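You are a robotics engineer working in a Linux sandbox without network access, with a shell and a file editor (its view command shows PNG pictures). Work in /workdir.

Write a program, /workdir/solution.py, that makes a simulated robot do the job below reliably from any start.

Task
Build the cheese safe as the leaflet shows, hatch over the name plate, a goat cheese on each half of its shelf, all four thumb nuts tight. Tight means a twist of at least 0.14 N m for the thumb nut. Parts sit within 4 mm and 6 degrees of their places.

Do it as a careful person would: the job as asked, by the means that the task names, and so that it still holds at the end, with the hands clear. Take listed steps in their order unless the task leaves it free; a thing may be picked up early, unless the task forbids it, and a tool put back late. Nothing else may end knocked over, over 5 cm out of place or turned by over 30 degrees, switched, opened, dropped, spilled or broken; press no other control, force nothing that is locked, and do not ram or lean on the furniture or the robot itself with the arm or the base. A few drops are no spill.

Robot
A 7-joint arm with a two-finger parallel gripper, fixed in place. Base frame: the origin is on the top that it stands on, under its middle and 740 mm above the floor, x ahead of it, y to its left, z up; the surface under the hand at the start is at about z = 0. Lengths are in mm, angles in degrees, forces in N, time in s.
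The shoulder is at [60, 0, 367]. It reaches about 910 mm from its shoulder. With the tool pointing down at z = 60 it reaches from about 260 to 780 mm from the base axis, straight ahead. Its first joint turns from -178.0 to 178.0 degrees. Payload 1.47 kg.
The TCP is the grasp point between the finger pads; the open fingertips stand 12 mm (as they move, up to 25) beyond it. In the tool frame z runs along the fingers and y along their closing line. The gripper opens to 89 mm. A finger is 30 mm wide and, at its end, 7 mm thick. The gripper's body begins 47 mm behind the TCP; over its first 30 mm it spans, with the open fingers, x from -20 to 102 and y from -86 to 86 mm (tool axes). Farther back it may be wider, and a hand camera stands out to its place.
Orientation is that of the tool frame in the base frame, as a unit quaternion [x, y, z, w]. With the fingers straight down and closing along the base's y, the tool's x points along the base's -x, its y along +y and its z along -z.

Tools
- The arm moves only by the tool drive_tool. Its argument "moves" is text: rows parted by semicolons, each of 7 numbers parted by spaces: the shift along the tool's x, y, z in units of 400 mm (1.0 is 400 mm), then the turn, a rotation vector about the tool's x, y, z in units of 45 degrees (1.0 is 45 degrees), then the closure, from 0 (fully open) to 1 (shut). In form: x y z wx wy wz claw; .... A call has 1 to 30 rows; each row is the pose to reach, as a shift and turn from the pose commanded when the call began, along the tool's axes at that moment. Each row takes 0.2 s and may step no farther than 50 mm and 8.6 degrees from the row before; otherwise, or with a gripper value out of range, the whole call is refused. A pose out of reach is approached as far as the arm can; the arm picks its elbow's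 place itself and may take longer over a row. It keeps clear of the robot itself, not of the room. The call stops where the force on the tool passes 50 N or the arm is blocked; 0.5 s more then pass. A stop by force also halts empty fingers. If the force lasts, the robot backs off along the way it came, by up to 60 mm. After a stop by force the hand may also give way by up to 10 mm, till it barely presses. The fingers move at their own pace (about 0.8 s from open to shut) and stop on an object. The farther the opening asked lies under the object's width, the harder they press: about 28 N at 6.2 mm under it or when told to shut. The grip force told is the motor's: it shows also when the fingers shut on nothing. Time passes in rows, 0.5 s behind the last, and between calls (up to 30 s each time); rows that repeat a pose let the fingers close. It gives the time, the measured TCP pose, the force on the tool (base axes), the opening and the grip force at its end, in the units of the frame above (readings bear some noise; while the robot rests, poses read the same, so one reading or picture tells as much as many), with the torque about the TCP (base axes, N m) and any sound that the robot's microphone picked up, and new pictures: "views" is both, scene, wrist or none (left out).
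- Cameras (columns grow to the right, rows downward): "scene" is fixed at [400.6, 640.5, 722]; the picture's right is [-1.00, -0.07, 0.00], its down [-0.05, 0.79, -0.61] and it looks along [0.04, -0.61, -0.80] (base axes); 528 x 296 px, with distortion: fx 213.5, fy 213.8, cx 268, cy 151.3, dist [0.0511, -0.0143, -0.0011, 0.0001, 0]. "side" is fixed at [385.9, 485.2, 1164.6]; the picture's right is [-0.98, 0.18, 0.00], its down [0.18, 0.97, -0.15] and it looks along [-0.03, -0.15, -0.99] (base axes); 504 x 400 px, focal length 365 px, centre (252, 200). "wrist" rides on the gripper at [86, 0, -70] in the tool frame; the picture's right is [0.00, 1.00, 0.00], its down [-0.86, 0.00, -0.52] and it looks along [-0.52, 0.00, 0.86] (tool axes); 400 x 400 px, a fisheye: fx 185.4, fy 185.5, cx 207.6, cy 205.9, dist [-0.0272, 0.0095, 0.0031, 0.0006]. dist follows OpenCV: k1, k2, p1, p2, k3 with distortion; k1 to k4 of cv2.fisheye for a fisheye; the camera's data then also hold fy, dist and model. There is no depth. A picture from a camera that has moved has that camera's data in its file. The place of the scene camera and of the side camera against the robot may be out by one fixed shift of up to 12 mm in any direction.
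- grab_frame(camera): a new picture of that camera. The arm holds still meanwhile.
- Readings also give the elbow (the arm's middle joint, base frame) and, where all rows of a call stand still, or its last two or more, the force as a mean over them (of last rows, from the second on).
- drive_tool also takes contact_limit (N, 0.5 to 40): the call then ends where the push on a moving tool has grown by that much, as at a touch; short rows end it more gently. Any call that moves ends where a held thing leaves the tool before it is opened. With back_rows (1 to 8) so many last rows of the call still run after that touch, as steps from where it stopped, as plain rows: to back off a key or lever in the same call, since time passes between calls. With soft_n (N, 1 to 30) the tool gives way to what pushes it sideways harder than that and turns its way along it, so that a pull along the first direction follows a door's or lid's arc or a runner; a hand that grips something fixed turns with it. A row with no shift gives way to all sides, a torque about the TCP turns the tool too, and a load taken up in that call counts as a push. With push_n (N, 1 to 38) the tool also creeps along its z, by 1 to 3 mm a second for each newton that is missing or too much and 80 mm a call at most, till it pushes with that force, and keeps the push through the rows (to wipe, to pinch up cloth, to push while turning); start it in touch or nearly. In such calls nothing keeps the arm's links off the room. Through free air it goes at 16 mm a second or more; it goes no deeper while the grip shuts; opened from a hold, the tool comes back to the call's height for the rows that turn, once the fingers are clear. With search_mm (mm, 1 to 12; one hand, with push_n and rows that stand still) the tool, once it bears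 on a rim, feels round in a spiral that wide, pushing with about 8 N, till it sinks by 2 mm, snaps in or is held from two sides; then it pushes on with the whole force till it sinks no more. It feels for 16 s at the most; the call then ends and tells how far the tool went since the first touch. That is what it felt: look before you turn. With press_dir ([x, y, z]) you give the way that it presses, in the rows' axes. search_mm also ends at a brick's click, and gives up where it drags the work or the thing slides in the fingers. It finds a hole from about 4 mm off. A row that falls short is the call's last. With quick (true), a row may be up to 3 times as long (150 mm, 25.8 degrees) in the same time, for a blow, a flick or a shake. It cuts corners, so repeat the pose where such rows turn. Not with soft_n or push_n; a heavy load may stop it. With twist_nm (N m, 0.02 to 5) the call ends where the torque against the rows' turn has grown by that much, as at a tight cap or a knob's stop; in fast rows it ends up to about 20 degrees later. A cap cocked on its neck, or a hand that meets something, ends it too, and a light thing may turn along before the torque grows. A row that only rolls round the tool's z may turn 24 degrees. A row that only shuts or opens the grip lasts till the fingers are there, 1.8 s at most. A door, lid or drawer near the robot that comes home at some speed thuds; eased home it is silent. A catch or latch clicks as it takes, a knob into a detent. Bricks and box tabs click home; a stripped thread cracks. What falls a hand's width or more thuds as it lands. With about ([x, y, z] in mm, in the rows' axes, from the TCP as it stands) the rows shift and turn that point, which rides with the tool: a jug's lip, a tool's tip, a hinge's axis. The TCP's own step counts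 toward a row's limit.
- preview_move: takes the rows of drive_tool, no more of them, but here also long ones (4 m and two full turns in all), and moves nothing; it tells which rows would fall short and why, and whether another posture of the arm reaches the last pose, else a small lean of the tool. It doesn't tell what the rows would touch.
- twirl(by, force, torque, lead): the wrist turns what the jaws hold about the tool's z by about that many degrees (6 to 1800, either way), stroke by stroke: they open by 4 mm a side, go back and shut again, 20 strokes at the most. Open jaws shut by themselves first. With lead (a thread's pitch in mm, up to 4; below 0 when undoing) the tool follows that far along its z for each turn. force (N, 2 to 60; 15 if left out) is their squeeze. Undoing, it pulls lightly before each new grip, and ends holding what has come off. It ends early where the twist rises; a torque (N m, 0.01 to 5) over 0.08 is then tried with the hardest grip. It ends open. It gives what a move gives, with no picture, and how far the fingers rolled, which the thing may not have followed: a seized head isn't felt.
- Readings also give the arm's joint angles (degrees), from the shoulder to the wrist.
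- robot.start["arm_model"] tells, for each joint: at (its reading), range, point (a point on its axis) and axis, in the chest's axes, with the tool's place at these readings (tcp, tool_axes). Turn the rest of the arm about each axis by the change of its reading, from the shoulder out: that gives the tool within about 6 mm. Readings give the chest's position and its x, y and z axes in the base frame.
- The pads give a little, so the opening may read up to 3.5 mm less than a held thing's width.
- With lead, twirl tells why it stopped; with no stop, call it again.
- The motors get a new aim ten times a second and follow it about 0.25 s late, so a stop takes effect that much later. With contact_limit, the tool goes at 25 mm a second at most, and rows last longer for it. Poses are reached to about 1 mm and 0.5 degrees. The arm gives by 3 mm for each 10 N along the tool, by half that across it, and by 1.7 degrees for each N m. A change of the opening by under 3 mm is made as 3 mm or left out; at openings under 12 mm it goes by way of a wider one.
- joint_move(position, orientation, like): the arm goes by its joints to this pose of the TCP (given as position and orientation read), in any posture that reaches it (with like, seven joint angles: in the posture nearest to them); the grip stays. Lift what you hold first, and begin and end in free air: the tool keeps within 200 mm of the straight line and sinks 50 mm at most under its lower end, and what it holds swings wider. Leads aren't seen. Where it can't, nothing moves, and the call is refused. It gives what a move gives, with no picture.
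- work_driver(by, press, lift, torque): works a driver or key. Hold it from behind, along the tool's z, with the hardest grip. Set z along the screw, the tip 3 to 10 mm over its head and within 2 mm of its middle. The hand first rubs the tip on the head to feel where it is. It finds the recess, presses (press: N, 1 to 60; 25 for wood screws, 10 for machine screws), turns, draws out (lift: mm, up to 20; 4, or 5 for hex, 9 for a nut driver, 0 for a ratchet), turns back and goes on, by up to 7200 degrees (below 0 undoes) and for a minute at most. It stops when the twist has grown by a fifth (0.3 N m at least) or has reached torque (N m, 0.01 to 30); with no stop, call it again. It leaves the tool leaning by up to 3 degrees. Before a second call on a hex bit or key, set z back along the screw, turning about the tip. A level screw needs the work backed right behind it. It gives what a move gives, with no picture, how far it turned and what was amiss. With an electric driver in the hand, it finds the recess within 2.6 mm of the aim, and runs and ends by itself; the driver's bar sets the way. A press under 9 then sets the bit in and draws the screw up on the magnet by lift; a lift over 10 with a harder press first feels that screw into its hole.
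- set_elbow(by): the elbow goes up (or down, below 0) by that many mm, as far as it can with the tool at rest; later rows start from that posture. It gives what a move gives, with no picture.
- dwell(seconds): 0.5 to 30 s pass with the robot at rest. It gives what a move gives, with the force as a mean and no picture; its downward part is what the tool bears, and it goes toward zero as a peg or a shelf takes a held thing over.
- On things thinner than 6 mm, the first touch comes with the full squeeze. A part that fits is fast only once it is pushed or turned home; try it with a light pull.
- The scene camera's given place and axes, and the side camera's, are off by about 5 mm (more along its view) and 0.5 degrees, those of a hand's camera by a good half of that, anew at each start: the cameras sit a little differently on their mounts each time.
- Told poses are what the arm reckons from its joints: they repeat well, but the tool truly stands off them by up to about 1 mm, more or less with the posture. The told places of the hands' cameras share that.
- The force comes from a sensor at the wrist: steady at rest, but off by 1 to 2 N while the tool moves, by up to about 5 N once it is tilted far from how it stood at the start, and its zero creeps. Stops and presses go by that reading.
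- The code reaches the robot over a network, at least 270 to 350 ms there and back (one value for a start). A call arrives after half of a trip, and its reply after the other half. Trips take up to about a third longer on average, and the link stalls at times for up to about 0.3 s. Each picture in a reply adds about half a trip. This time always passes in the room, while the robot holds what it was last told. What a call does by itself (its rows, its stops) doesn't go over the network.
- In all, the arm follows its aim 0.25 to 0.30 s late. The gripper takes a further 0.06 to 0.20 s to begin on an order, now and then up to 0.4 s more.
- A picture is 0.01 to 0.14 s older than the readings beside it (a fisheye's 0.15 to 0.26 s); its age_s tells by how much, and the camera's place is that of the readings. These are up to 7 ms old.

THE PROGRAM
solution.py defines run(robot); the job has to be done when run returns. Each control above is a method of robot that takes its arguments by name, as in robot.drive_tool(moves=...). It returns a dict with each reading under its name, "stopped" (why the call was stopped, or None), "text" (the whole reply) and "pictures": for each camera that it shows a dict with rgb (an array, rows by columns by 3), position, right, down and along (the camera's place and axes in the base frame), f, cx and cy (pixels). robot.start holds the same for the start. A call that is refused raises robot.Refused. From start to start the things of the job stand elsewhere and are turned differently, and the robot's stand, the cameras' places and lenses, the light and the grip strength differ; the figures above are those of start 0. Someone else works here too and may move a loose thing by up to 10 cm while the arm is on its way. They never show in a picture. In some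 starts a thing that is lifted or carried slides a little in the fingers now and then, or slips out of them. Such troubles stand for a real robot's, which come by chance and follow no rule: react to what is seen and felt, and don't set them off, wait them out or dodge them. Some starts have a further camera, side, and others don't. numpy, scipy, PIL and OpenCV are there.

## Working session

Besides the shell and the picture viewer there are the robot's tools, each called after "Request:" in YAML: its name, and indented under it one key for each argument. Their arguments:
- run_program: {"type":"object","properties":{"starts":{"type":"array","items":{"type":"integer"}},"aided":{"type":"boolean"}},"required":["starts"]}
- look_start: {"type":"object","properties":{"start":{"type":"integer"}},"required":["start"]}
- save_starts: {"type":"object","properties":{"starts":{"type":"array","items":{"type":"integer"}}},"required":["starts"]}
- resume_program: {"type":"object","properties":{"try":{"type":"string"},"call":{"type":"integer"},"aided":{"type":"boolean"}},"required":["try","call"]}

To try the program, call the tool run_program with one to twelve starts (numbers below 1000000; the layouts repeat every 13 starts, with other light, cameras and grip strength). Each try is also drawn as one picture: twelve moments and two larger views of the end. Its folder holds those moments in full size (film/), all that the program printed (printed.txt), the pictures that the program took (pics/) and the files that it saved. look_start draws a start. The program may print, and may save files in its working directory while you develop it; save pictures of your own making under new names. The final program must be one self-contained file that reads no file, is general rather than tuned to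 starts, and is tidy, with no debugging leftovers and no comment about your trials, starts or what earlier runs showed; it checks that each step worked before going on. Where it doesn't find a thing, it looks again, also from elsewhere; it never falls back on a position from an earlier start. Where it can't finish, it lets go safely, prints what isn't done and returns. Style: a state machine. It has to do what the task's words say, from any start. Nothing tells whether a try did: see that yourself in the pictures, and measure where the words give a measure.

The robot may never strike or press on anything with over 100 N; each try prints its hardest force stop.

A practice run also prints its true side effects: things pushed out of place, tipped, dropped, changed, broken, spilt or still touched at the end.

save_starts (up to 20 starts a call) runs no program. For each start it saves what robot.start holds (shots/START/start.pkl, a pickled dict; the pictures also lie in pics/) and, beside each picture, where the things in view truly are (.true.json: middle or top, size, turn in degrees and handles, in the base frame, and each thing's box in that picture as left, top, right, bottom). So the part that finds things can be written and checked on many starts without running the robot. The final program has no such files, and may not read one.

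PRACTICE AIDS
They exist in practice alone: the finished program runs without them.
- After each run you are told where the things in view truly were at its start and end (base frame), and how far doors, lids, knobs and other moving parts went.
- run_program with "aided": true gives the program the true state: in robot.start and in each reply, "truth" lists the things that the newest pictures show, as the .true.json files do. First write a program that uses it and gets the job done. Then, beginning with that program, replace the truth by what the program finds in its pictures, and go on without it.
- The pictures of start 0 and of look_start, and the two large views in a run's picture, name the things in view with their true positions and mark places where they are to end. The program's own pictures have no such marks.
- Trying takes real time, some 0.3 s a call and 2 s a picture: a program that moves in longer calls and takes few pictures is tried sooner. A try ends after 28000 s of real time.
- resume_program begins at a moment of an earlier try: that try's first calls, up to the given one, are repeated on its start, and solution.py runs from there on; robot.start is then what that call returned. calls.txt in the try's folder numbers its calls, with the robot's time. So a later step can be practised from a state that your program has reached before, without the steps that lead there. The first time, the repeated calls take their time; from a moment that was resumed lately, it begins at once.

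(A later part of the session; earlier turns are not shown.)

```bash
cd /workdir; cat src/d_vision.py src/e_find.py
```

```text
# ---------------------------------------------------------------- pictures

CAMERA = pose(np.array([[0, 1, 0], [-0.8566, 0, -0.516], [-0.516, 0, 0.8566]]).T, (86.4, 0, -70))
# redness and its spread, yellowness and its spread, least brightness against the table
COLOURS = {'wood': (0.1, 0.05, 0.2, 0.09, 0), 'slate': (-0.02, 0.03, -0.01, 0.05, 0), 'green': (-0.06, 0.04, 0.09, 0.07, 0),
           'cheese': (0.02, 0.035, 0.085, 0.04, 0.8), 'paper': (0, 0.03, 0, 0.05, 0.8), 'brass': (0.12, 0.12, 0.65, 0.3, 0),
           'board': (0.145, 0.03, 0.235, 0.07, 0)}
EDGE_BIAS = 0.2  # pixels by which light and bevels shift a whole edge


class View:
    """A picture of the wrist camera. `mount` is shared by all views: the camera's true pose against its told one."""

    def __init__(self, picture, opening, mount):
        self.told = pose(Rotation.from_matrix(np.array([picture[k] for k in ('right', 'down', 'along')]).T).as_matrix(),
                         picture['position'])
        self.focal = np.array([picture['f'], picture.get('fy', picture['f'])])
        self.centre = np.array([picture['cx'], picture['cy']])
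        self.lens = np.array(picture['dist'], float)
        self.mount, self.opening = mount, opening
        self.tool = self.told @ inverse(CAMERA)
        rgb = picture['rgb'].astype(np.float32)
        h, w = rgb.shape[:2]
        white = np.median(rgb[int(0.87 * h):int(0.95 * h), int(0.4 * w):int(0.6 * w)].reshape(-1, 3), axis=0)
        self.rgb = rgb * (white.mean() / np.maximum(white, 1)).astype(np.float32)
        self.mask()
        grey = self.rgb.mean(2)
        grain = np.abs(grey - cv2.GaussianBlur(grey, (0, 0), 1.2))[self.usable]
        self.light = float(np.percentile(grey[self.usable], 70))
        self.grain = max(0.5, 1.5 * float(np.median(grain)))

    def yellow(self):
        """How yellow each pixel is: about 0.15 for cheese, 0.4 for wood and 0.7 for brass, whose glints are filled in."""
        _, green, blue = cv2.GaussianBlur(self.rgb, (0, 0), 0.6).transpose(2, 0, 1)
        return cv2.morphologyEx((green - blue) / (green + 8), cv2.MORPH_CLOSE, np.ones((3, 3), np.uint8))

    def likeness(self, colour):
        """How like the named colour each pixel is, from 0 to 1."""
        red, green, blue = cv2.GaussianBlur(self.rgb, (0, 0), 0.7).transpose(2, 0, 1) + 2
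        if colour == 'bright':
            return np.log(green / self.light + 0.3) * 2
        redness, yellowness = (red - green) / (red + green), (green - blue) / (green + blue)
        warm, warm_spread, yellow, yellow_spread, least_light = COLOURS[colour]
        if colour == 'board':  # it is only a little redder than the table
            table = self.likeness('wood') > 0.5
            warm += np.median(redness[table]) - COLOURS['wood'][0] if table.any() else 0
        away = ((redness - warm) / warm_spread) ** 2 + ((yellowness - yellow) / yellow_spread) ** 2
        return np.clip(8 * (green / self.light - least_light), 0, 1) / (1 + away ** 2)

    @property
    def pose(self):
        return self.told @ self.mount

    @property
    def eye(self):
        return self.pose[:3, 3]

    def mask(self):
        """Marks where the picture shows the room: inside the lens's circle and not the hand."""
        mask = np.zeros(self.rgb.shape[:2], np.uint8)
        cv2.circle(mask, (int(round(self.centre[0])), int(round(self.centre[1]))), int(1.09 * self.focal[0]), 1, -1)
        for solid in hand_outline(self.opening):
            hull = cv2.convexHull(self.project(apply(self.tool, solid)).astype(np.float32))
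            cv2.fillConvexPoly(mask, np.round(hull * 8).astype(np.int32), 0, shift=3)
        self.usable = cv2.erode(mask, np.ones((5, 5), np.uint8), borderValue=0).astype(bool)

    def _stretch(self, theta):
        t = theta * theta
        return 1 + t * (self.lens[0] + t * (self.lens[1] + t * (self.lens[2] + t * self.lens[3])))

    def pixels(self, local):
        """Pixels of points given in the camera's frame."""
        r = np.hypot(local[..., 0], local[..., 1]) + 1e-9
        theta = np.minimum(np.arctan2(r, local[..., 2]), 1.6)
        return local[..., :2] * (theta * self._stretch(theta) / r)[..., None] * self.focal + self.centre

    def project(self, points):
        return self.pixels(apply(inverse(self.pose), points))

    def rays(self, pixels):
        xy = (np.asarray(pixels, float) - self.centre) / self.focal
        r = np.linalg.norm(xy, axis=-1, keepdims=True) + 1e-9
        theta = r
        for _ in range(6):
            theta = r / self._stretch(theta)
        return np.concatenate([xy / r * np.sin(theta), np.cos(theta)], -1) @ self.pose[:3, :3].T

    def on_level(self, pixels, z):
        rays = self.rays(pixels)
        return self.eye + rays * ((z - self.eye[2]) / np.minimum(rays[..., 2:], -1e-3))

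    def shows(self, pixels):
        h, w = self.usable.shape
        return self.usable[np.clip(np.round(pixels[..., 1]), 0, h - 1).astype(int),
                           np.clip(np.round(pixels[..., 0]), 0, w - 1).astype(int)]

    def sample(self, pixels, image=None):
        """Values of the picture (or of an image made from it) at the pixels."""
        image = self.rgb if image is None else image
        grid = np.asarray(pixels, np.float32).reshape(-1, 2)
        n, width = len(grid), 1024
        grid = np.pad(grid, ((0, -n % width if n else width), (0, 0))).reshape(-1, width, 2)
        values = cv2.remap(image, grid, None, cv2.INTER_LINEAR, borderMode=cv2.BORDER_REPLICATE)
        return values.reshape((-1,) + image.shape[2:])[:n].reshape(pixels.shape[:-1] + image.shape[2:])

    def open_to(self, points, things):
        """Which points none of the things hides."""
        seen = np.ones(len(points), bool)
        for thing in things:
            back = inverse(thing.pose)
            eye, local = apply(back, self.eye), apply(back, points)
            ray = local - eye
            along = np.clip(((thing.shape.middle - eye) * ray).sum(1) / (ray * ray).sum(1), 0, 1)
            near = seen & (np.linalg.norm(eye + ray * along[:, None] - thing.shape.middle, axis=1) < thing.shape.radius)
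            if near.any():
                seen[near] = ~thing.shape.hides(eye, local[near])
        return seen


def hand_outline(opening):
    """Convex solids, in the tool's frame, that cover what the wrist camera sees of the hand."""
    half, tip = opening / 2, fingertip(opening)
    solids = [list(itertools.product((-20, 27), (-56, 56), (-120, -46)))]
    for side in (1, -1):
        solids.append([(x, side * (half + y), tip - z) for x in (-15, 15.5)
                       for y, z in ((0, 0), (6, 0), (9.5, 8), (15, 14), (15, 44), (0, 44))])
        solids.append([(x, side * y, z) for x in (-14, 14.5)
                       for y, z in ((half + 17, tip - 38), (half - 1, tip - 42), (half / 2 - 2, -50),
                                    (54 + 0.4 * opening, -38 - 0.25 * opening), (50, -75))])
    return [np.array(solid, float) for solid in solids]


def fingertip(opening):
    """How far the fingertips stand beyond the TCP at this opening."""
    return np.interp(opening, (0, 15, 30, 48, 70, 89), (25, 24.8, 23.8, 21.6, 17.3, 12))


class Thing:
    """A shape at a pose. `carrier` is the thing that it sits in, if any."""

    def __init__(self, shape, T, carrier=None):
        self.shape, self.pose, self.carrier = shape, T, carrier

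    @property
    def middle(self):
        return apply(self.pose, self.shape.middle)

    @property
    def skin(self):
        return apply(self.pose, self.shape.skin)

    def distance(self, points):
        return self.shape.distance(apply(inverse(self.pose), points))

    def gap(self, other):
        """The room between two things, below zero where they run into one another."""
        between = np.linalg.norm(self.middle - other.middle) - self.shape.radius - other.shape.radius
        return between if between > 60 else min(self.distance(other.skin).min(), other.distance(self.skin).min())


class Match:
    """The edges of a thing's model, each paired with the likeliest edge across it in one view."""

    def __init__(self, thing, view, reach, others=()):
        shape, T = thing.shape, thing.pose
        eye = apply(inverse(T), view.eye)
        local = shape.edges(eye)
        world = apply(T, local)
        pixels = view.project(world)
        index = np.flatnonzero(view.shows(pixels))
        index = index[~shape.hides(eye, local[index])]
        index = index[view.open_to(world[index], [other for other in others if other is not thing])]
        along = view.project(world[index] + shape.tangents[index] @ T[:3, :3].T * 0.1) - pixels[index]
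        span = np.linalg.norm(along, axis=1) * 10 * shape.spans[index]
        inside = shape.inner_side(eye, local[index], shape.tangents[index]) if shape.tint else np.ones(len(index))
        keep = (span > 0.8) & (inside != 0)
        index, along, span, inside = index[keep], unit(along[keep]), span[keep], inside[keep]
        self.view, self.index, self.local, self.pixels = view, index, local[index], pixels[index]
        self.normal = along[:, ::-1] * (1, -1) * inside[:, None]
        self.count, self.share, self.telling = len(index), np.minimum(span, 5) / 5, shape.telling[index]
        if not self.count:
            self.offset = self.weight = self.strength = np.zeros(0)
            return
        self._search(shape.tint, along, span, reach)
        ids = shape.ids[index]
        gap = self.pixels[None] - self.pixels[:, None]
        across = np.abs((gap * self.normal[:, None]).sum(2))
        crowded = ((np.abs((gap * along[:, None]).sum(2)) < np.maximum(span, 2)[None] * 0.6)
                   & (np.abs(along @ along.T) > 0.9) & (ids[None] != ids[:, None]))
        doubt = (crowded * across * np.exp(-0.5 * (across / 1.6) ** 2)).max(1)
        self.weight = self.share * (self.strength > 0) / (0.2 ** 2 + (0.9 / np.maximum(self.strength, 1)) ** 2 + doubt ** 2)
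        self.weight /= 1 + EDGE_BIAS ** 2 * np.bincount(ids, self.weight)[ids]

    def _search(self, tint, along, span, reach):
        view = self.view
        steps = np.arange(-math.ceil(2 * reach) - 3, math.ceil(2 * reach) + 4) * 0.5
        spread = np.clip(span / 2, 0.6, 2.5)[:, None] * np.linspace(-1, 1, 5)
        grid = (self.pixels[:, None, None] + self.normal[:, None, None] * steps[:, None, None]
                + along[:, None, None] * spread[:, None, :, None])
        if tint:
            strip = tint * view.sample(grid, view.yellow).mean(2)
            slope = np.maximum(strip[:, 3:] - strip[:, :-3], 0) / 1.5
            strength = slope / (0.012 + 0.003 * view.grain)
        else:
            strip = view.sample(grid).mean(2)
            slope = np.linalg.norm(strip[:, 3:] - strip[:, :-3], axis=2) / 1.5
            strength = slope / (0.7 * view.grain + 0.008 * (strip[:, 3:] + strip[:, :-3]).mean(2))
        before, middle, after, strength, steps = slope[:, :-2], slope[:, 1:-1], slope[:, 2:], strength[:, 1:-1], steps[1:-4] + 0.75
        peaks = (middle >= before) & (middle > after) & view.shows(self.pixels[:, None] + self.normal[:, None] * steps[:, None])
        merit = peaks * np.sqrt(np.minimum(strength, 12)) * (strength > 1) * np.exp(-0.5 * (steps / (0.6 * reach)) ** 2)
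        best = np.arange(self.count), merit.argmax(1)
        bend = np.minimum(before[best] - 2 * middle[best] + after[best], -1e-6)
        self.offset = steps[best[1]] + np.clip(0.25 * (before[best] - after[best]) / bend, -0.25, 0.25)
        self.strength = np.where(merit[best] > 0, strength[best], 0)

    def agreement(self, tolerance):
        """For each visible edge point: how well a clear edge of the picture lies on it."""
        return self.share * np.clip(self.strength / 2 - 0.5, 0, 1) * np.exp(-0.5 * (self.offset / tolerance) ** 2)

    def rates(self, T, seat=LEVEL):
        """Errors in pixels with the thing at T @ seat, and how they change with a twist of T and with one of the camera."""
        to_camera, local = inverse(self.view.pose) @ T, apply(seat, self.local)
        point = apply(to_camera, local)
        pixels = self.view.pixels(point)
        rate = np.stack([((self.view.pixels(point + 0.01 * axis) - pixels) * self.normal).sum(1) * 100 for axis in np.eye(3)], 1)
        own = rate @ to_camera[:3, :3]
        error = self.offset - ((pixels - self.pixels) * self.normal).sum(1)
        return error, np.c_[own, np.cross(local, own)], -np.c_[rate, np.cross(point, rate)]


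def stiffness(T, shifts, turns, frame=None):
    """Information matrix for a twist of the pose T, from its play along and about the axes of `frame` (level ones, if left out)."""
    seen = inverse(pose(None, T[:3, 3]) if frame is None else frame) @ T
    R = seen[:3, :3]
    change = np.block([[R, np.cross(seen[:3, 3], R.T).T], [0 * R, R]]) / np.r_[shifts, np.radians(turns)][:, None]
    return change.T @ change


ON_TABLE = ((30, 30, 0.4), (0.1, 0.1, 20))
SEATED = ((1.5, 1, 0.5), (1, 0.3, 1))


def fit(thing, views, others=(), reaches=(4, 3, 2, 1.5), play=ON_TABLE, frame=None):
    """Moves a thing, with those of the others that it carries, onto its edges in the views. Returns their support."""
    prior, info = thing.pose, stiffness(thing.pose, *play, frame)
    seats = [(part, inverse(thing.pose) @ part.pose) for part in with_riders(thing, others)]
    for reach in reaches:
        matches = [(match, seat) for part, seat in seats for view in views if (match := Match(part, view, reach, others)).count]
        for scale in (0.6, 0.4, 0.3):
            A, b = info.copy(), -info @ untwist(inverse(prior) @ thing.pose)
            for match, seat in matches:
                error, rate, _ = match.rates(thing.pose, seat)
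                weight = match.weight / (1 + (error / (scale * reach)) ** 2) ** 2
                A += rate.T @ (rate * weight[:, None])
                b += rate.T @ (weight * error)
            thing.pose = thing.pose @ twist(np.linalg.solve(A, b))
        for part, seat in seats:
            part.pose = thing.pose @ seat
    return support(thing, views, others)


def with_riders(thing, others):
    return [thing] + [other for other in others if other.carrier is thing]


def support(thing, views, others=(), tolerance=0.8):
    """The share of a thing's visible edges that the views bear out."""
    matches = [Match(part, view, 1.5 * tolerance + 0.3, others) for part in with_riders(thing, others) for view in views]
    sums = sum((np.c_[m.agreement(tolerance), m.share].T @ np.c_[np.ones(m.count), m.telling] for m in matches), np.zeros((2, 2)))
    every, telling = sums[0] / (sums[1] + 4)
    return float(min(every, telling + 0.15))


def open_hand_shape():
    """The edges of the fully open hand that the wrist camera sees."""
    s = Shape('open hand', 2)
    for a, b, step in (((-13.54, 44.26, 8), (-13.53, 44.15, -22), 2), ((-11, 44.55, 10.28), (9.99, 44.46, 10.15), 2),
                       ((14.52, 47.81, 10.83), (14.55, 51.21, 10.85), 1), ((16.04, 51.26, 9.52), (16.24, 51.24, -2.48), 2),
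                       ((12.27, 55.12, -7.94), (12.04, 55.37, -24.93), 2), ((25.34, 2, -47.46), (24.94, 28, -47.59), 2),
                       ((25.04, 47.46, -56), (24.65, 48.71, -62.93), 1), ((25.38, 37.15, -48.62), (24.71, 43.83, -51), 1)):
        for side in (1, -1):
            s.line(np.multiply(a, (1, side, 1)), np.multiply(b, (1, side, 1)), step)
    return s


def calibrate(views, things=()):
    """Fits the camera's mount to the open hand, which stands still in all views, and to things that rest on the table."""
    mount, steady = views[0].mount, copy.copy(views[0])
    steady.rgb, steady.usable, steady.grain = np.mean([view.rgb for view in views], 0), np.ones_like(steady.usable), 1.0
    hand = Thing(open_hand_shape(), steady.tool)

    def agreement(guess, tolerance):
        mount[:] = guess
        return Match(hand, steady, tolerance + 1).agreement(tolerance).sum()

    def refined(guess):
        mount[:] = guess
        for reach in (3, 3, 2, 2, 1.5, 1.5, 1.5):
            adjust_mount(hand, steady, views, things, reach)
        return mount.copy()

    guesses = [mount.copy()]
    if not things:
        offsets = itertools.product(np.arange(-4.5, 5, 1.5), np.arange(-6, 7, 1.5), np.arange(-14, 15, 2))
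        guesses = sorted((shift(*offset) for offset in offsets), key=lambda guess: -agreement(guess, 1.5))[:16]
    mount[:] = max(map(refined, guesses), key=lambda guess: agreement(guess, 0.4))
    for view in views:
        view.mask()


def adjust_mount(hand, steady, views, things, reach):
    """One step of the joint fit of the mount and the things' poses."""
    mount, play, n = steady.mount, np.r_[2, 2, 5, np.radians([0.3] * 3)], 6 + 6 * len(things)
    A, b = np.zeros((n, n)), np.zeros(n)
    A[:6, :6], b[:6] = np.diag(1 / play ** 2), -untwist(mount) / play ** 2
    sightings = [(hand, steady, np.arange(6), 1)]
    for i, thing in enumerate(things):
        own, info = np.arange(6) + 6 + 6 * i, stiffness(thing.pose, (30, 30, 1), (0.25, 0.25, 20))
        A[np.ix_(own, own)] += info
        b[own] -= info @ untwist(inverse(flat(*thing.pose[:2, 3], bearing(thing.pose[:3, 0]))) @ thing.pose)
        sightings += [(thing, view, np.r_[0:6, own], 0.05) for view in nearest_views(views, thing.middle, 8)]
    for thing, view, unknowns, trust in sightings:
        match = Match(thing, view, reach, () if thing is hand else things)
        if match.count:
            error, rate, camera_rate = match.rates(thing.pose)
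            J = np.c_[camera_rate, rate][:, :len(unknowns)]
            weight = trust * match.weight / (1 + (error / (0.45 * reach)) ** 2) ** 2
            A[np.ix_(unknowns, unknowns)] += J.T @ (J * weight[:, None])
            b[unknowns] += J.T @ (weight * error)
    step = np.linalg.solve(A, b).reshape(-1, 6)
    mount[:] = mount @ twist(step[0])
    for thing, change in zip(things, step[1:]):
        thing.pose = thing.pose @ twist(change)


# ---------------------------------------------------------------- finding things

class Maps:
    """Maps of level planes: the edges and colours on which the views agree there, in a square round `centre`."""

    def __init__(self, views, centre, half, step):
        self.views, self.step, self.size = views, step, 8 * math.ceil(half / step / 4)
        self.origin = np.asarray(centre[:2], float) - (self.size - 1) / 2 * step
        self.edges, self.colours = functools.cache(self._edges), functools.cache(self._colours)

    def _fused(self, z, images, feature=lambda plane: plane):
        coarse = (np.arange(self.size // 8) * 8 + 3.5) * self.step
        points = np.stack(np.broadcast_arrays(self.origin[0] + coarse, self.origin[1] + coarse[:, None], z), -1)
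        fused, total = 0, 0.02
        for view, image in zip(self.views, images):
            pixels = cv2.resize(view.project(points).astype(np.float32), (self.size,) * 2)
            nearness = (300 / np.linalg.norm(points - view.eye, axis=-1)) ** 4 * (view.eye[2] > z + 30)
            weight = cv2.resize(nearness.astype(np.float32), (self.size,) * 2)
            weight *= cv2.remap(view.usable.view(np.uint8), pixels, None, cv2.INTER_NEAREST)
            fused, total = fused + weight * feature(cv2.remap(image, pixels, None, cv2.INTER_LINEAR)), total + weight
        return fused / total

    def _edges(self, z):
        """The edges at the height z as a complex map with doubled angles, split into its two parts."""
        def slope(plane):
            plane = cv2.GaussianBlur(plane, (0, 0), 0.8)
            across = cv2.Sobel(plane, -1, 1, 0) + 1j * cv2.Sobel(plane, -1, 0, 1)
            return across / np.hypot(np.abs(across), np.float32(0.2))
        edge = self._fused(z, (np.log(view.rgb[..., 0] + view.rgb[..., 1] + 40) for view in self.views), slope) ** 2
        return [cv2.GaussianBlur(np.ascontiguousarray(part), (0, 0), 0.8) for part in (edge.real, edge.imag)]

    def _colours(self, colour, z):
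        return self._fused(z, (view.likeness(colour) for view in self.views))

    def colour_at(self, colour, z, points):
        cells = ((np.asarray(points)[..., :2] - self.origin) / self.step).reshape(-1, 2)
        return ndimage.map_coordinates(self.colours(colour, z), cells.T[::-1], order=1).reshape(np.shape(points)[:-1])

    def _terms(self, shape, rest, heights):
        """The shape as a sum of shifted maps: for each its place, a key for the map, a weight and the edge's normal."""
        terms = []
        for point, tangent, span in zip(apply(rest, shape.points), shape.tangents @ rest[:3, :3].T, shape.spans):
            z = min(heights, key=lambda height: abs(height - point[2]))
            if abs(z - point[2]) < 4 and abs(tangent[2]) < 0.3:
                terms.append([complex(*point[:2]), z, span, complex(-tangent[1], tangent[0])])
        length = sum(term[2] for term in terms)
        for term in terms:
            term[2] /= length
        for points, sign in ((shape.painted, 1), (shape.unpainted, -1)):
            terms += [[complex(x, y), round(z), 0.6 * sign / len(points), None] for x, y, z in apply(rest, points)]
        return terms

    def peaks(self, shape, rest, heights, count, period=360.0):
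        """The likeliest poses `flat(x, y, yaw) @ rest` of a shape, going by its colour and its edges at these heights."""
        terms, n = self._terms(shape, rest, heights), self.size
        radius = max(abs(term[0]) for term in terms)
        pad = int(radius / self.step) + 2
        padded = functools.cache(lambda z, plain: [np.pad(part, pad) for part in
                                                   ([self.colours(shape.colour, z)] if plain else self.edges(z))])
        best, best_yaw = np.full((n, n), -1, np.float32), np.zeros((n, n), np.float32)
        for yaw in np.linspace(0, period, math.ceil(math.radians(period) * max(radius, 25) / (2.5 * self.step)), endpoint=False):
            spin, score = np.exp(1j * math.radians(yaw)), np.zeros((n, n), np.float32)
            for spot, z, weight, normal in terms:
                row, column = pad + round((spot * spin).imag / self.step), pad + round((spot * spin).real / self.step)
                doubled = 1 if normal is None else (normal * spin) ** 2
                for part, factor in zip(padded(z, normal is None), (doubled.real, doubled.imag)):
                    cv2.scaleAdd(part[row:row + n, column:column + n], factor * weight, score, score)
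            best_yaw[score > best] = yaw
            best = np.maximum(best, score)
        rows, columns = np.nonzero(best == cv2.dilate(best, np.ones((2 * int(12 / self.step) + 1,) * 2, np.uint8)))
        order = np.argsort(-best[rows, columns])[:count]
        return [(float(best[r, c]), Thing(shape, flat(*(self.origin + np.array([c, r]) * self.step), best_yaw[r, c]) @ rest))
                for r, c in zip(rows[order], columns[order])]


def nearest_views(views, point, count):
    """The views that show the point from nearest."""
    showing = [view for view in views if view.shows(view.project(point))]
    return sorted(showing, key=lambda view: np.linalg.norm(view.eye - point))[:count]


def lying(shape, height, tilt=90.0):
    """The pose of a thing on its side, its z axis along x, its middle at that height over the origin."""
    return shift(z=height) @ turn(Y, tilt) @ shift(*-shape.middle)


def upright(thing):
    return abs(thing.pose[2, 2]) > 0.8


def spot_shape(colour, inside, outside, z):
    s = Shape('spot', 1)
    s.paint(colour, oval(inside, inside, z, 6), oval(outside, outside, z))
    return s


def post_top_shape():
    """The bright end of a post round its dark bore."""
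    s = block_shape('post top', 15, 15, POST_HEIGHT, 5)
    s.paint('bright', oval(9, 9, POST_HEIGHT), np.vstack([oval(0, 0, POST_HEIGHT), oval(27, 27, POST_HEIGHT, 6)]))
    return s


# for each kind of thing: what to search with, how that rests, the heights of its edges, its period in yaw, and how the thing rests
SEARCHES = {
    BASE: [(BASE, LEVEL, [DECK], 180, LEVEL)],
    ROOF: [(ROOF, LEVEL, [10, 43], 360, LEVEL)],
    SHELF: [(SHELF, LEVEL, [8, 33], 360, LEVEL)],
    RACK: [(FULL_RACK, LEVEL, [RACK_TOP, 72, 180], 360, LEVEL)],
    TRAY: [(TRAY, LEVEL, [TRAY_TOP], 180, LEVEL)],
    BOARD: [(BOARD, LEVEL, [8], 180, LEVEL)],
    LEAFLET: [(LEAFLET, LEANING_BACK, [5, 267], 360, LEVEL)],
    POST: [(post_top_shape(), shift(z=z), [POST_HEIGHT + z], 90, LEVEL) for z in (0, SLOT_FLOOR)]
    + [(PLAIN_POST, lying(POST, 15), [30], 180, LEVEL), (PLAIN_POST, lying(POST, 32, 82), [38, 47, 56], 360, LEVEL)],
    CHEESE: [(spot_shape('cheese', 14, 38, 30), LEVEL, [], 1, shift(z=4))],
    NUT: [(spot_shape('brass', 4, 24, 12), LEVEL, [], 1, lying(NUT, 10))],
}


def variants(thing):
    """The poses that a coarse search cannot tell from the thing's."""
    shape, T = thing.shape, thing.pose
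    if shape is POST:
        return [T @ turn(Z, a) for a in range(0, 360, 90)]
    if shape in (ROOF, SHELF):
        return [T, T @ turn(Z, 180)]
    if shape is NUT:
        x, y, z = thing.middle
        ground = flat(x, y, 0, z - (14 if upright(thing) else 10))
        return [ground @ turn(Z, yaw) @ lying(NUT, 10) for yaw in range(0, 360, 30)] + [ground @ lying(NUT, 14, a) for a in (0, 180)]
    return [T]


def settle(thing, views, others, reaches=(4, 3, 2, 1.5)):
    """Fits a thing that rests on the table or on something low, with the play that this leaves it."""
    shape = thing.shape
    if shape is CHEESE:
        return fit(thing, views, others, reaches, ((20, 20, 4), (10, 10, 0.01)))
    if shape in (POST, NUT) and not upright(thing):
        turns = (2, 5, 20) if shape is POST else (0.01, 3, 20)
        return fit(thing, views, others, reaches, ((15, 15, 4 if shape is POST else 1.5), turns),
                   pose(turn(Z, bearing(thing.pose[:3, 2]))[:3, :3], thing.middle))
    return fit(thing, views, others, reaches, ((20, 20, 2), (0.4, 0.4, 20)))


def rested(thing, others):
    """The thing, raised if it is over the cheese board."""
    over = any(other.shape is BOARD and other.distance(thing.middle * (1, 1, 0)) < 0.1 for other in others)
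    return Thing(thing.shape, shift(z=BOARD.high[2] - thing.skin[:, 2].min()) @ thing.pose) if over else thing


def collide(thing, other):
    return other.distance(thing.middle) < 0 or thing.gap(other) < -7.5


def search(shape, maps, others, count):
    """The likeliest things of a kind that the maps show where nothing else is, each with its score."""
    found = []
    for pattern, rest, heights, period, final in SEARCHES[shape]:
        guesses = ((score, rested(Thing(shape, peak.pose @ final), others)) for score, peak in maps.peaks(pattern, rest, heights, 400, period))
        found += itertools.islice((guess for guess in guesses if not any(collide(guess[1], other) for other in others)), count)
    return sorted(found, key=lambda pair: -pair[0])
```

```bash
cd /workdir; cat src/f_arm.py src/g_plan.py
```

```text
# ---------------------------------------------------------------- the arm's kinematics and bulk

class Kinematics:
    """The arm's chain of joints. Postures are rows of seven angles."""

    def __init__(self, start):
        model, axes, origin = start['arm_model'], np.array(start['chest axes'], float), np.array(start['chest position'], float)
        self.zero = np.array(model['at'], float)
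        self.low, self.high = np.array(model['range'], float).T
        self.low[3] = 21  # the elbow is straight at 23
        self.points, self.axes = np.array(model['point']) @ axes + origin, unit(np.array(model['axis']) @ axes)
        self.tool = pose(Rotation.from_matrix((np.array(model['tool_axes']) @ axes).T).as_matrix(), np.array(model['tcp']) @ axes + origin)
        self.cross = np.cross(np.eye(3), self.axes[:, None])
        self.shoulder = self.points[1]

    def chain(self, postures):
        """For each posture the tool's pose, and a point and the axis of each joint."""
        angles = np.radians(np.atleast_2d(postures) - self.zero)[:, :, None, None]
        turns = np.eye(3) + np.sin(angles) * self.cross + (1 - np.cos(angles)) * (self.cross @ self.cross)
        n = len(angles)
        R, t, points, axes = np.tile(np.eye(3), (n, 1, 1)), np.zeros((n, 3)), [], []
        for i in range(7):
            points.append(R @ self.points[i] + t)
            axes.append(R @ self.axes[i])
            R = R @ turns[:, i]
            t = points[-1] - R @ self.points[i]
        tools = np.tile(np.eye(4), (n, 1, 1))
        tools[:, :3, :3], tools[:, :3, 3] = R, t
        return tools @ self.tool, np.stack(points, 1), np.stack(axes, 1)

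    def solve(self, targets, seeds, rounds=32, tidy=True):
        """Postures that reach the targets, from the seeds on, and whether they do so well inside the joints' ranges."""
        q = np.array(np.atleast_2d(seeds), float)
        targets, swivel = np.broadcast_to(targets, (len(q), 4, 4)), q[:, 2].copy()
        for left in range(rounds, -1, -1):
            tools, points, axes = self.chain(q)
            error = np.c_[(targets - tools)[:, :3, 3] / 300,
                          Rotation.from_matrix(targets[:, :3, :3] @ tools[:, :3, :3].transpose(0, 2, 1)).as_rotvec()]
            if not left or (not tidy and np.abs(error).max() < 2e-4):
                break
            J = np.concatenate([np.cross(axes, tools[:, None, :3, 3] - points) / 300, axes], 2)
            back = J @ np.linalg.inv(J.transpose(0, 2, 1) @ J + 1e-4 * np.eye(6))
            step = (back @ error[..., None])[..., 0]
            if tidy and left > 6:
                wish = np.radians(np.clip(self.low + 20 - q, 0, None) - np.clip(q - self.high + 20, 0, None))
                wish[:, 2] += 0.15 * np.radians(swivel - q[:, 2])
                step += wish - (back @ (wish[:, None] @ J).transpose(0, 2, 1))[..., 0]
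            q = np.clip(q + np.degrees(step * np.minimum(1, 0.4 / (np.abs(step).max(1, keepdims=True) + 1e-9))), self.low, self.high)
        return q, (np.abs(error).max(1) < 2e-3) & (np.minimum(q - self.low, self.high - q).min(1) > 6)

    def postures(self, target):
        """Postures with the elbow up that reach the target, the plainest first."""
        wrist = target[:3, 3] - 240 * target[:3, 2] - self.shoulder
        seeds = [[bearing(wrist) - swivel / 2, 10, swivel, 100, roll, 70, spin]
                 for swivel in (0, -50, 50) for roll in (0, -80, 80) for spin in (-120, 0, 120)]
        if np.linalg.norm((target[:3, 3] - self.shoulder)[:2]) < 260:  # so near, the wrist may have to turn over
            seeds += [[bearing(wrist) - side * 25, -20, side * 20, 155, -side * 160, -45, spin] for side in (1, -1) for spin in (-120, 0, 120)]
        options, good = self.solve(target, seeds)
        kept = []
        for option in sorted(options[good & (np.abs(options[:, 2]) < 80)], key=self.strain):
            if all(np.abs(option - other).max() > 25 for other in kept):
                kept.append(option)
        return kept

    def strain(self, q):
        """How awkward a posture is: twisted, near a joint's end or with the wrist straight."""
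        room = np.minimum(q - self.low, self.high - q)
        return abs(q[2]) / 40 + abs(q[4]) / 120 + np.clip(1 - room / 25, 0, None).sum() + max(0, 1 - abs(q[5]) / 25)

    def balls(self, postures):
        """Centres of balls that cover the shoulder, upper arm, forearm and wrist (radii: ARM_RADII), and the tool's poses."""
        tools, points, axes = self.chain(postures)
        shoulder, upper, elbow, wrist, flange = (points[:, i] for i in (1, 2, 3, 5, 6))
        centres = [shoulder + axes[:, 1] * aside for aside in (-48, 0, 48)]
        centres += [shoulder + (upper - shoulder) * share for share in (0.25, 0.5, 0.8)] + [elbow]
        centres += [wrist - axes[:, 4] * back for back in (290, 240, 190)]
        centres += [wrist - axes[:, 4] * back + axes[:, 5] * aside for back, aside in FOREARM]
        centres += [flange - axes[:, 6] * back for back in (20, 60, 100)]
        return np.stack(centres, 1), tools


SHOULDER = (60, 0, 367)
FOREARM = ((140, 0), (95, 25), (95, -25), (50, 35), (50, -35), (0, 40), (0, -40))
ARM_RADII = np.array([56, 58, 56, 64, 62, 62, 76, 55, 52, 52, 55, 48, 48, 48, 48, 50, 50, 48, 48, 52], float)


@functools.cache
def hand_shape(opening):
    s, half, tip = Shape('hand', 9), opening / 2, fingertip(opening)
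    s.box(-26, 27, -52, 52, -75, -47)
    s.box(-35, 35, -52, 52, -160, -75)
    s.box(-55, -30, -18, 18, -120, -85)
    s.box(35, 82, -8, 8, -125, -90)
    s.box(70, 113, -16, 16, -105, -60)
    for side in (1, -1):
        for inner, outer, back, front in ((half, half + 7.5, tip - 10, tip), (half, half + 14.5, tip - 44, tip - 8),
                                          (half / 2, half + 21, -60, tip - 40), (20, 53 + 0.4 * opening, -80, -31 - 0.25 * opening)):
            s.box(-15.5, 15.5, side * inner, side * outer, back, front)
    s.finish()
    s.corners = np.array([corner for box in s.boxes for corner in itertools.product(*box.T)])
    return s


def stand_shape():
    """The robot's plate, foot and the pole behind it."""
    s = Shape('stand', 9)
    s.box(-135, 140, -130, 210, 70, 100)
    s.cylinder(60, 0, 66, 100, 125)
    s.cylinder(60, 0, 58, 100, 300)
    s.cylinder(-100, 170, 46, 100, 115)
    s.cylinder(-100, 170, 27, 100, 700)
    return s.finish()


STAND = Thing(stand_shape(), np.eye(4))


# ---------------------------------------------------------------- planning

FAR = 60.0         # room beyond this is not measured
LEAST_ROOM = 2.5   # round the hand on straight moves
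ARM_ROOM = 12.0    # round the arm on straight moves
SWING_ROOM = 28.0  # round everything on swings
CRUISE = 205.0     # the height at which straight moves end and swings begin, where the arm can reach it
BACK_OFF = 40.0    # how far the open hand stands behind a grasp
SWEEP = np.array([750, 750, 500, 600, 350, 350, 150])  # the farthest that anything moves for a radian of each joint

# the tool's pose in a thing's frame, the width that the jaws close on, their opening on the way there, and its drawbacks
Grasp = namedtuple('Grasp', 'shape tool width opening cost')
# tool poses from a grasp out into free air, with the posture at the last of them
Way = namedtuple('Way', 'tools posture cost')
# the ways to a thing's place with the open hand and with the thing
Access = namedtuple('Access', 'grasp place empty loaded cost')
# taking a thing and putting it down at a goal
Plan = namedtuple('Plan', 'pick put goal cost')


def load_at(tool, grasp):
    return Thing(grasp.shape, tool @ inverse(grasp.tool))


class Obstacles:
    """A cloud of points on the things that a move has to keep clear of."""

    def __init__(self, things):
        points = np.vstack([thing.skin for thing in (STAND, *things)])
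        self.tree, self.columns = cKDTree(points), np.ascontiguousarray(points.T, np.float32)
        self.accesses = {}

    def room(self, thing):
        shape, back = thing.shape, inverse(thing.pose).astype(np.float32)
        local = back[:3, :3] @ self.columns + back[:3, 3:]
        x, y, z = np.abs(local - shape.middle[:, None].astype(np.float32)) < (shape.high - shape.middle + FAR)[:, None].astype(np.float32)
        return float(shape.clearance(local.compress(x & y & z, 1)).min(initial=FAR))

    def hand_room(self, tool, opening):
        return min(self.room(hand_at(tool, opening)), lowest(tool, opening))

    def arm_room(self, balls, tool, opening, grasp=None):
        """Room round the arm, and between its upper part and the hand or its load."""
        room = (np.minimum(self.tree.query(balls[4:])[0], balls[4:, 2]) - ARM_RADII[4:]).min()
        upper, radii = balls[:7], ARM_RADII[:7]
        room = min(room, (np.linalg.norm(balls[-10:, None] - upper[:4], axis=2) - ARM_RADII[-10:, None] - radii[:4]).min())
        for part in [hand_at(tool, opening)] + ([load_at(tool, grasp)] if grasp else []):
            room = min(room, (part.distance(upper) - radii).min())
        return room


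def hand_at(tool, opening):
    return Thing(hand_shape(round(opening)), tool)


def lowest(tool, opening, grasp=None):
    """The height of the lowest point of the hand and its load."""
    height = apply(tool, hand_shape(round(opening)).corners)[:, 2].min()
    return min(height, load_at(tool, grasp).skin[:, 2].min()) if grasp else height


class Planner:
    def __init__(self, kinematics):
        self.arm = kinematics

    def access(self, grasp, place, things):
        """Plans taking a thing from a pose or putting it there; None if the hand or the arm has no room for that."""
        key = (grasp.opening, grasp.tool.tobytes(), place.tobytes())
        if key not in things.accesses:
            things.accesses[key] = self._access(grasp, place, things)
        return things.accesses[key]

    def _access(self, grasp, place, things):
        tool, thing = place @ grasp.tool, Thing(grasp.shape, place)
        if tool[2, 2] > 0.1 or things.hand_room(tool, grasp.opening) < LEAST_ROOM:
            return None
        backs = [[shift(*direction * BACK_OFF * i / 3) @ tool for i in range(4)]
                 for direction in (-tool[:3, 2], Z)[:1 + (tool[2, 2] > -0.95)]]
        backs = [back for back in backs if all(things.hand_room(T, grasp.opening) > LEAST_ROOM
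                                               and hand_at(T, grasp.opening).distance(thing.skin).min() > 1.5 for T in back)]
        lift = backs and self._lift(tool, grasp, things)
        postures = (q for q in (self.arm.postures(tool) if lift else ())
                    if things.arm_room(self.arm.balls(q)[0][0], tool, grasp.opening) > ARM_ROOM)
        for posture in itertools.islice(postures, 5):
            loaded = self.leave(posture, lift, things, grasp.width, grasp)
            for back in backs if loaded else ():
                empty = self.leave(posture, back, things, grasp.opening, left=thing)
                if empty:
                    return Access(grasp, place, empty, loaded, self.arm.strain(posture) + max(empty.cost, loaded.cost))
        return None

    @staticmethod
    def _lift(tool, grasp, things):
        """Tool poses straight up until the load is free of what it sits in; None if something is over it."""
        tools, allowed = [tool], min(things.room(load_at(tool, grasp)), 3) - 2
        while len(tools) < 12:
            tools.append(shift(z=20) @ tools[-1])
            room = things.room(load_at(tools[-1], grasp))
            if room < allowed or things.hand_room(tools[-1], grasp.width) < LEAST_ROOM:
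                return None
            if room > 8:
                return tools
        return None

    def leave(self, posture, first, things, opening, grasp=None, left=None):
        """A way that begins with the given tool poses and goes on into free air, past the thing that was `left`."""
        outward = unit((first[-1][:3, 3] - SHOULDER) * (1, 1, 0))
        for detour, direction in enumerate((Z, Z + 0.6 * outward, Z - 0.6 * outward, -first[-1][:3, 2], Z + 1.5 * outward)):
            tools = first + [shift(*unit(direction) * 20 * i) @ first[-1] for i in range(1, 15)]
            postures, good = self.arm.solve(np.array(tools), np.tile(posture, (len(tools), 1)), 25, tidy=False)
            good[1:] &= np.abs(np.diff(postures, axis=0)).max(1) < 15
            way, tightest, arm_tightest = None, FAR, FAR
            for i, (tool, balls) in enumerate(zip(tools, self.arm.balls(postures)[0])):
                room = things.hand_room(tool, opening)
                if i >= len(first) - 1:
                    room = min(room, things.room(load_at(tool, grasp)) if grasp else FAR,
                               hand_at(tool, opening).distance(left.skin).min() if left else FAR)
                tightest, arm_tightest = min(tightest, room), min(arm_tightest, things.arm_room(balls, tool, opening, grasp))
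                if not good[i] or tightest < LEAST_ROOM or arm_tightest < ARM_ROOM:
                    break
                if i >= len(first) - 1 and room > 0.6 * SWING_ROOM:
                    short = max(0, CRUISE - lowest(tool, opening, grasp)) + 3 * max(0, SWING_ROOM + 4 - room)
                    cost = 0.3 * detour + short / 100 + 3 * max(0, 1 - tightest / 8) + 2 * max(0, 1 - arm_tightest / 35)
                    way = Way(tools[:i + 1], postures[i], cost)
                    if not short:
                        break
            if way or i < len(first):
                return way
        return None

    def room(self, posture, things, opening, grasp=None, floor=0.0):
        """The least room round the arm, the hand and its load, with nothing allowed below `floor`."""
        (balls,), (tool,) = self.arm.balls(posture)
        return min(things.hand_room(tool, opening), things.arm_room(balls, tool, opening, grasp) + 8,
                   things.room(load_at(tool, grasp)) if grasp else FAR, lowest(tool, opening, grasp) - floor)

    def swing(self, start, goal, things, opening, grasp=None):
        """Postures from one to the other, between which the joints may turn evenly (two random trees that meet)."""
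        floor = min(lowest(tool, opening, grasp) for tool in self.arm.chain([start, goal])[0]) - 2 * SWING_ROOM
        room = functools.partial(self.room, things=things, opening=opening, grasp=grasp, floor=max(floor, 0))
        ends = [(q, room(q) - 3) for q in (start, goal)]

        def length(a, b):
            return np.abs(np.radians(b - a)) @ SWEEP + 1

        def advance(a, b):
            """The farthest posture on the way from a to b that is reached freely."""
            gone, last = 0, a
            while gone < length(a, b):
                q = a + (b - a) * gone / length(a, b)
                spare = room(q) - min(SWING_ROOM, *(free + 0.06 * length(q, end) for end, free in ends))
                if spare < 0:
                    return last
                gone, last = gone + spare + 15, q
            return b

        trees, random = ([[start]], [[goal]]), np.random.default_rng(0)
        for attempt in range(700):
            own, other = trees if attempt % 2 == 0 else trees[::-1]
            spread = np.array([12, 10, 10, 12, 12, 15, 25]) * min(0.5 + attempt / 25, 3)
            aim = own[0][0] + (other[0][0] - own[0][0]) * random.uniform() ** 2 + random.normal((0, -10, 0, 0, 0, 0, 0), spread)
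            aim = np.clip(aim, self.arm.low + 8, self.arm.high - 8) if attempt else start
            path = min(own, key=lambda path: length(path[-1], aim))
            own.append(path + [advance(path[-1], aim)])
            joint = own[-1][-1]
            path = min(other, key=lambda path: length(path[-1], joint))
            other.append(path + [advance(path[-1], joint)])
            if other[-1][-1] is joint:
                path, short = trees[0][-1] + trees[1][-1][-2::-1], [start]
                while len(path) > 1:
                    path = path[next((i for i in range(len(path) - 1, 1, -1) if advance(path[0], path[i]) is path[i]), 1):]
                    short.append(path[0])
                return short
        raise Trouble('no free way for the arm')

    def viewpoint(self, target, things, opening, posture, least_height, eyes=(), grasp=None):
        """A posture near the given one in which the camera sees the target from close by, and from aside of `eyes`."""
        tiers = itertools.product((0, 20, -20, 40, -40, 60), (0, 50, 100, 170))
        for lean, farther in sorted(tiers, key=lambda tier: abs(tier[0]) * 2 + tier[1]):
            back = min(max(110, (least_height - target[2]) / math.cos(math.radians(lean))), 260) + farther
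            tools = [downward(target, yaw, lean) @ shift(z=-back) for yaw in range(0, 360, 30)]
            tools = [tool for tool in tools if things.hand_room(tool, opening) > SWING_ROOM and lowest(tool, opening, grasp) > least_height - 40
                     and all(angle(apply(tool, CAMERA[:3, 3]) - target, eye - target) > 24 for eye in eyes)]
            options = [q for tool in tools for q in self.arm.postures(tool)[:2]]
            options.sort(key=lambda q: self.arm.strain(q) + np.abs(np.radians(q - posture)) @ SWEEP / 500)
            for option in options:
                if self.room(option, things, opening, grasp) > SWING_ROOM - 4:
                    return option
        return None

    def carry(self, thing, grasps, goals, things, patience, useful=lambda goal: True):
        """The best plan that takes the thing with one of the grasps and puts it at one of the useful goals."""
        best = None
        for grasp in sorted(grasps, key=lambda grasp: grasp.cost):
            if best and grasp.cost > best.cost - patience:
                break
            pick = (any(things.hand_room(goal.place @ grasp.tool, grasp.opening) > LEAST_ROOM for goal in goals)
                    and self.access(grasp, thing.pose, things))
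            for goal in goals if pick else ():
                if best and grasp.cost + pick.cost > best.cost - patience:
                    break
                put = self.access(grasp, goal.place, things)
                if put and (not best or grasp.cost + pick.cost + put.cost < best.cost) and useful(goal):
                    best = Plan(pick, put, goal, grasp.cost + pick.cost + put.cost)
        return best


# ---------------------------------------------------------------- grasps

def grasps_from_above(shape, spots, yaws, leans, width, opening, cost=lambda tool: 0.0):
    tools = [(downward(spot, yaw, lean), lean) for spot in spots for yaw in yaws for lean in leans]
    return [Grasp(shape, tool, width, opening, abs(lean) / 15 + cost(tool)) for tool, lean in tools]


def by_tips(x, z, yaw, lean, width):
    """The tool pose with the fingertips over (x, 0), their lowest corner at the height z."""
    return downward((x, 0, z + 15.5 * abs(math.sin(math.radians(lean)))), yaw, lean) @ shift(z=-fingertip(width))


@functools.cache
def fitting_grasps(shape):
    """The grasps with which a part can be put in its place."""
    if shape is POST:
        return grasps_from_above(POST, [(0, 0, 135)], range(0, 360, 90), range(-50, 51, 10), 30, 48)
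    if shape is NUT:
        return grasps_from_above(NUT, [(0, 0, 41)], range(0, 360, 30), [0], 20, 36)
    if shape is CHEESE:
        return [Grasp(CHEESE, by_tips(0, z, yaw, lean, 50), 50, opening, abs(lean) / 15 + z / 8 + (opening < 60))
                for z, opening in ((6, 64), (11, 58)) for yaw in range(0, 360, 30) for lean in (0, 12, -12, 25, -25)]
    if shape is SHELF:
        return grasps_from_above(SHELF, [(0, y, 38) for y in (-20, 0, 20)], (90, -90), range(-50, 51, 10), 12, 28,
                                 lambda tool: abs(tool[1, 3]) / 30)
    if shape is ROOF:
        return grasps_from_above(ROOF, [(0, 0, 45)], (0, 180), range(-40, 41, 10), 14, 32)
    half, top, grasps = shape.high[0], shape.high[2], []
    for x, up, lean in itertools.product(range(-20, int(0.55 * half), 10), (5, 10), range(-24, 31, 6)):
        tool = downward((x, 0, top + up), 0, lean)
        cost = abs(lean) / 20 + abs(x) / 35 + (up - 5) / 6 + (apply(tool, CAMERA[:3, 3])[0] < half + 12)
        grasps += [Grasp(shape, mirror @ tool, 8, 22, cost) for mirror in shape.mirrors]
    return grasps


def moving_grasps(thing):
    """The grasps with which a thing can be taken as it rests, to be put down elsewhere or in another attitude."""
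    shape, leans = thing.shape, (0, 20, -20, 35, -35, 45, -45, 55, -55, 70, -70)
    if shape is SHELF:
        return fitting_grasps(SHELF) + [Grasp(SHELF, flat(0, 0, yaw) @ by_tips(-lean / 12, SHELF_PLATE + 2.5, 0, lean, 80), 80, 89, 1 + abs(lean) / 15)
                                        for yaw in (0, 180) for lean in range(-44, 45, 4)]
    if shape in (LONG_SCREEN, SHORT_SCREEN):
        half, top = shape.high[0], shape.high[2]
        return fitting_grasps(shape) + [
            Grasp(shape, downward((side * (half + out), 0, top - 4), yaw, side * lean * (1 if yaw else -1)), 8, 20, abs(lean - 42) / 20)
            for side in (1, -1) for yaw in (0, 180) for lean, out in ((30, 5), (37, -1), (45, -4), (55, -4), (65, -4))]
    if shape not in (POST, NUT):
        return fitting_grasps(shape)
    if shape is POST and upright(thing):
        return grasps_from_above(POST, [(0, 0, 130)], range(0, 360, 90), leans, 30, 48)
    width = 2 * shape.high[0]
    if upright(thing):
        frame, spots = flat(*thing.middle[:2], 0, thing.middle[2]), [(0, 0, yaw, width, 16) for yaw in range(0, 360, 30)]
    else:
        axis = thing.pose[:3, 2]
        faces = [side * thing.pose[:3, i] for side in (1, -1) for i in (0, 1)] if shape is POST else [unit(Z - axis[2] * axis)]
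        up = max(faces, key=lambda normal: normal[2])
        frame = pose(np.c_[axis, np.cross(up, axis), up], thing.middle)
        if shape is POST:
            spots = [(x, z, yaw, width, spare) for x in (-50, -25, 0, 25, 50) for yaw in (0, 180) for z, spare in ((-10, 16), (-10, 7), (10.8, 12))]
        else:
            spots = [(x, -6.8, yaw, width, 14) for x in (-1, 2) for yaw in (0, 180)] + [(0, -6.8, yaw, NUT_HEIGHT, 14) for yaw in (90, -90)]
    grasps = []
    for (x, z, yaw, across, spare), lean in itertools.product(spots, leans):
        tool = inverse(thing.pose) @ frame @ by_tips(x, z, yaw, lean, across)
        if z <= 0 or not lean:
            grasps.append(Grasp(shape, tool, across, across + spare, abs(lean) / 60 + (across > width) + (spare < 10) + 3 * (z > 0)))
    return grasps
```

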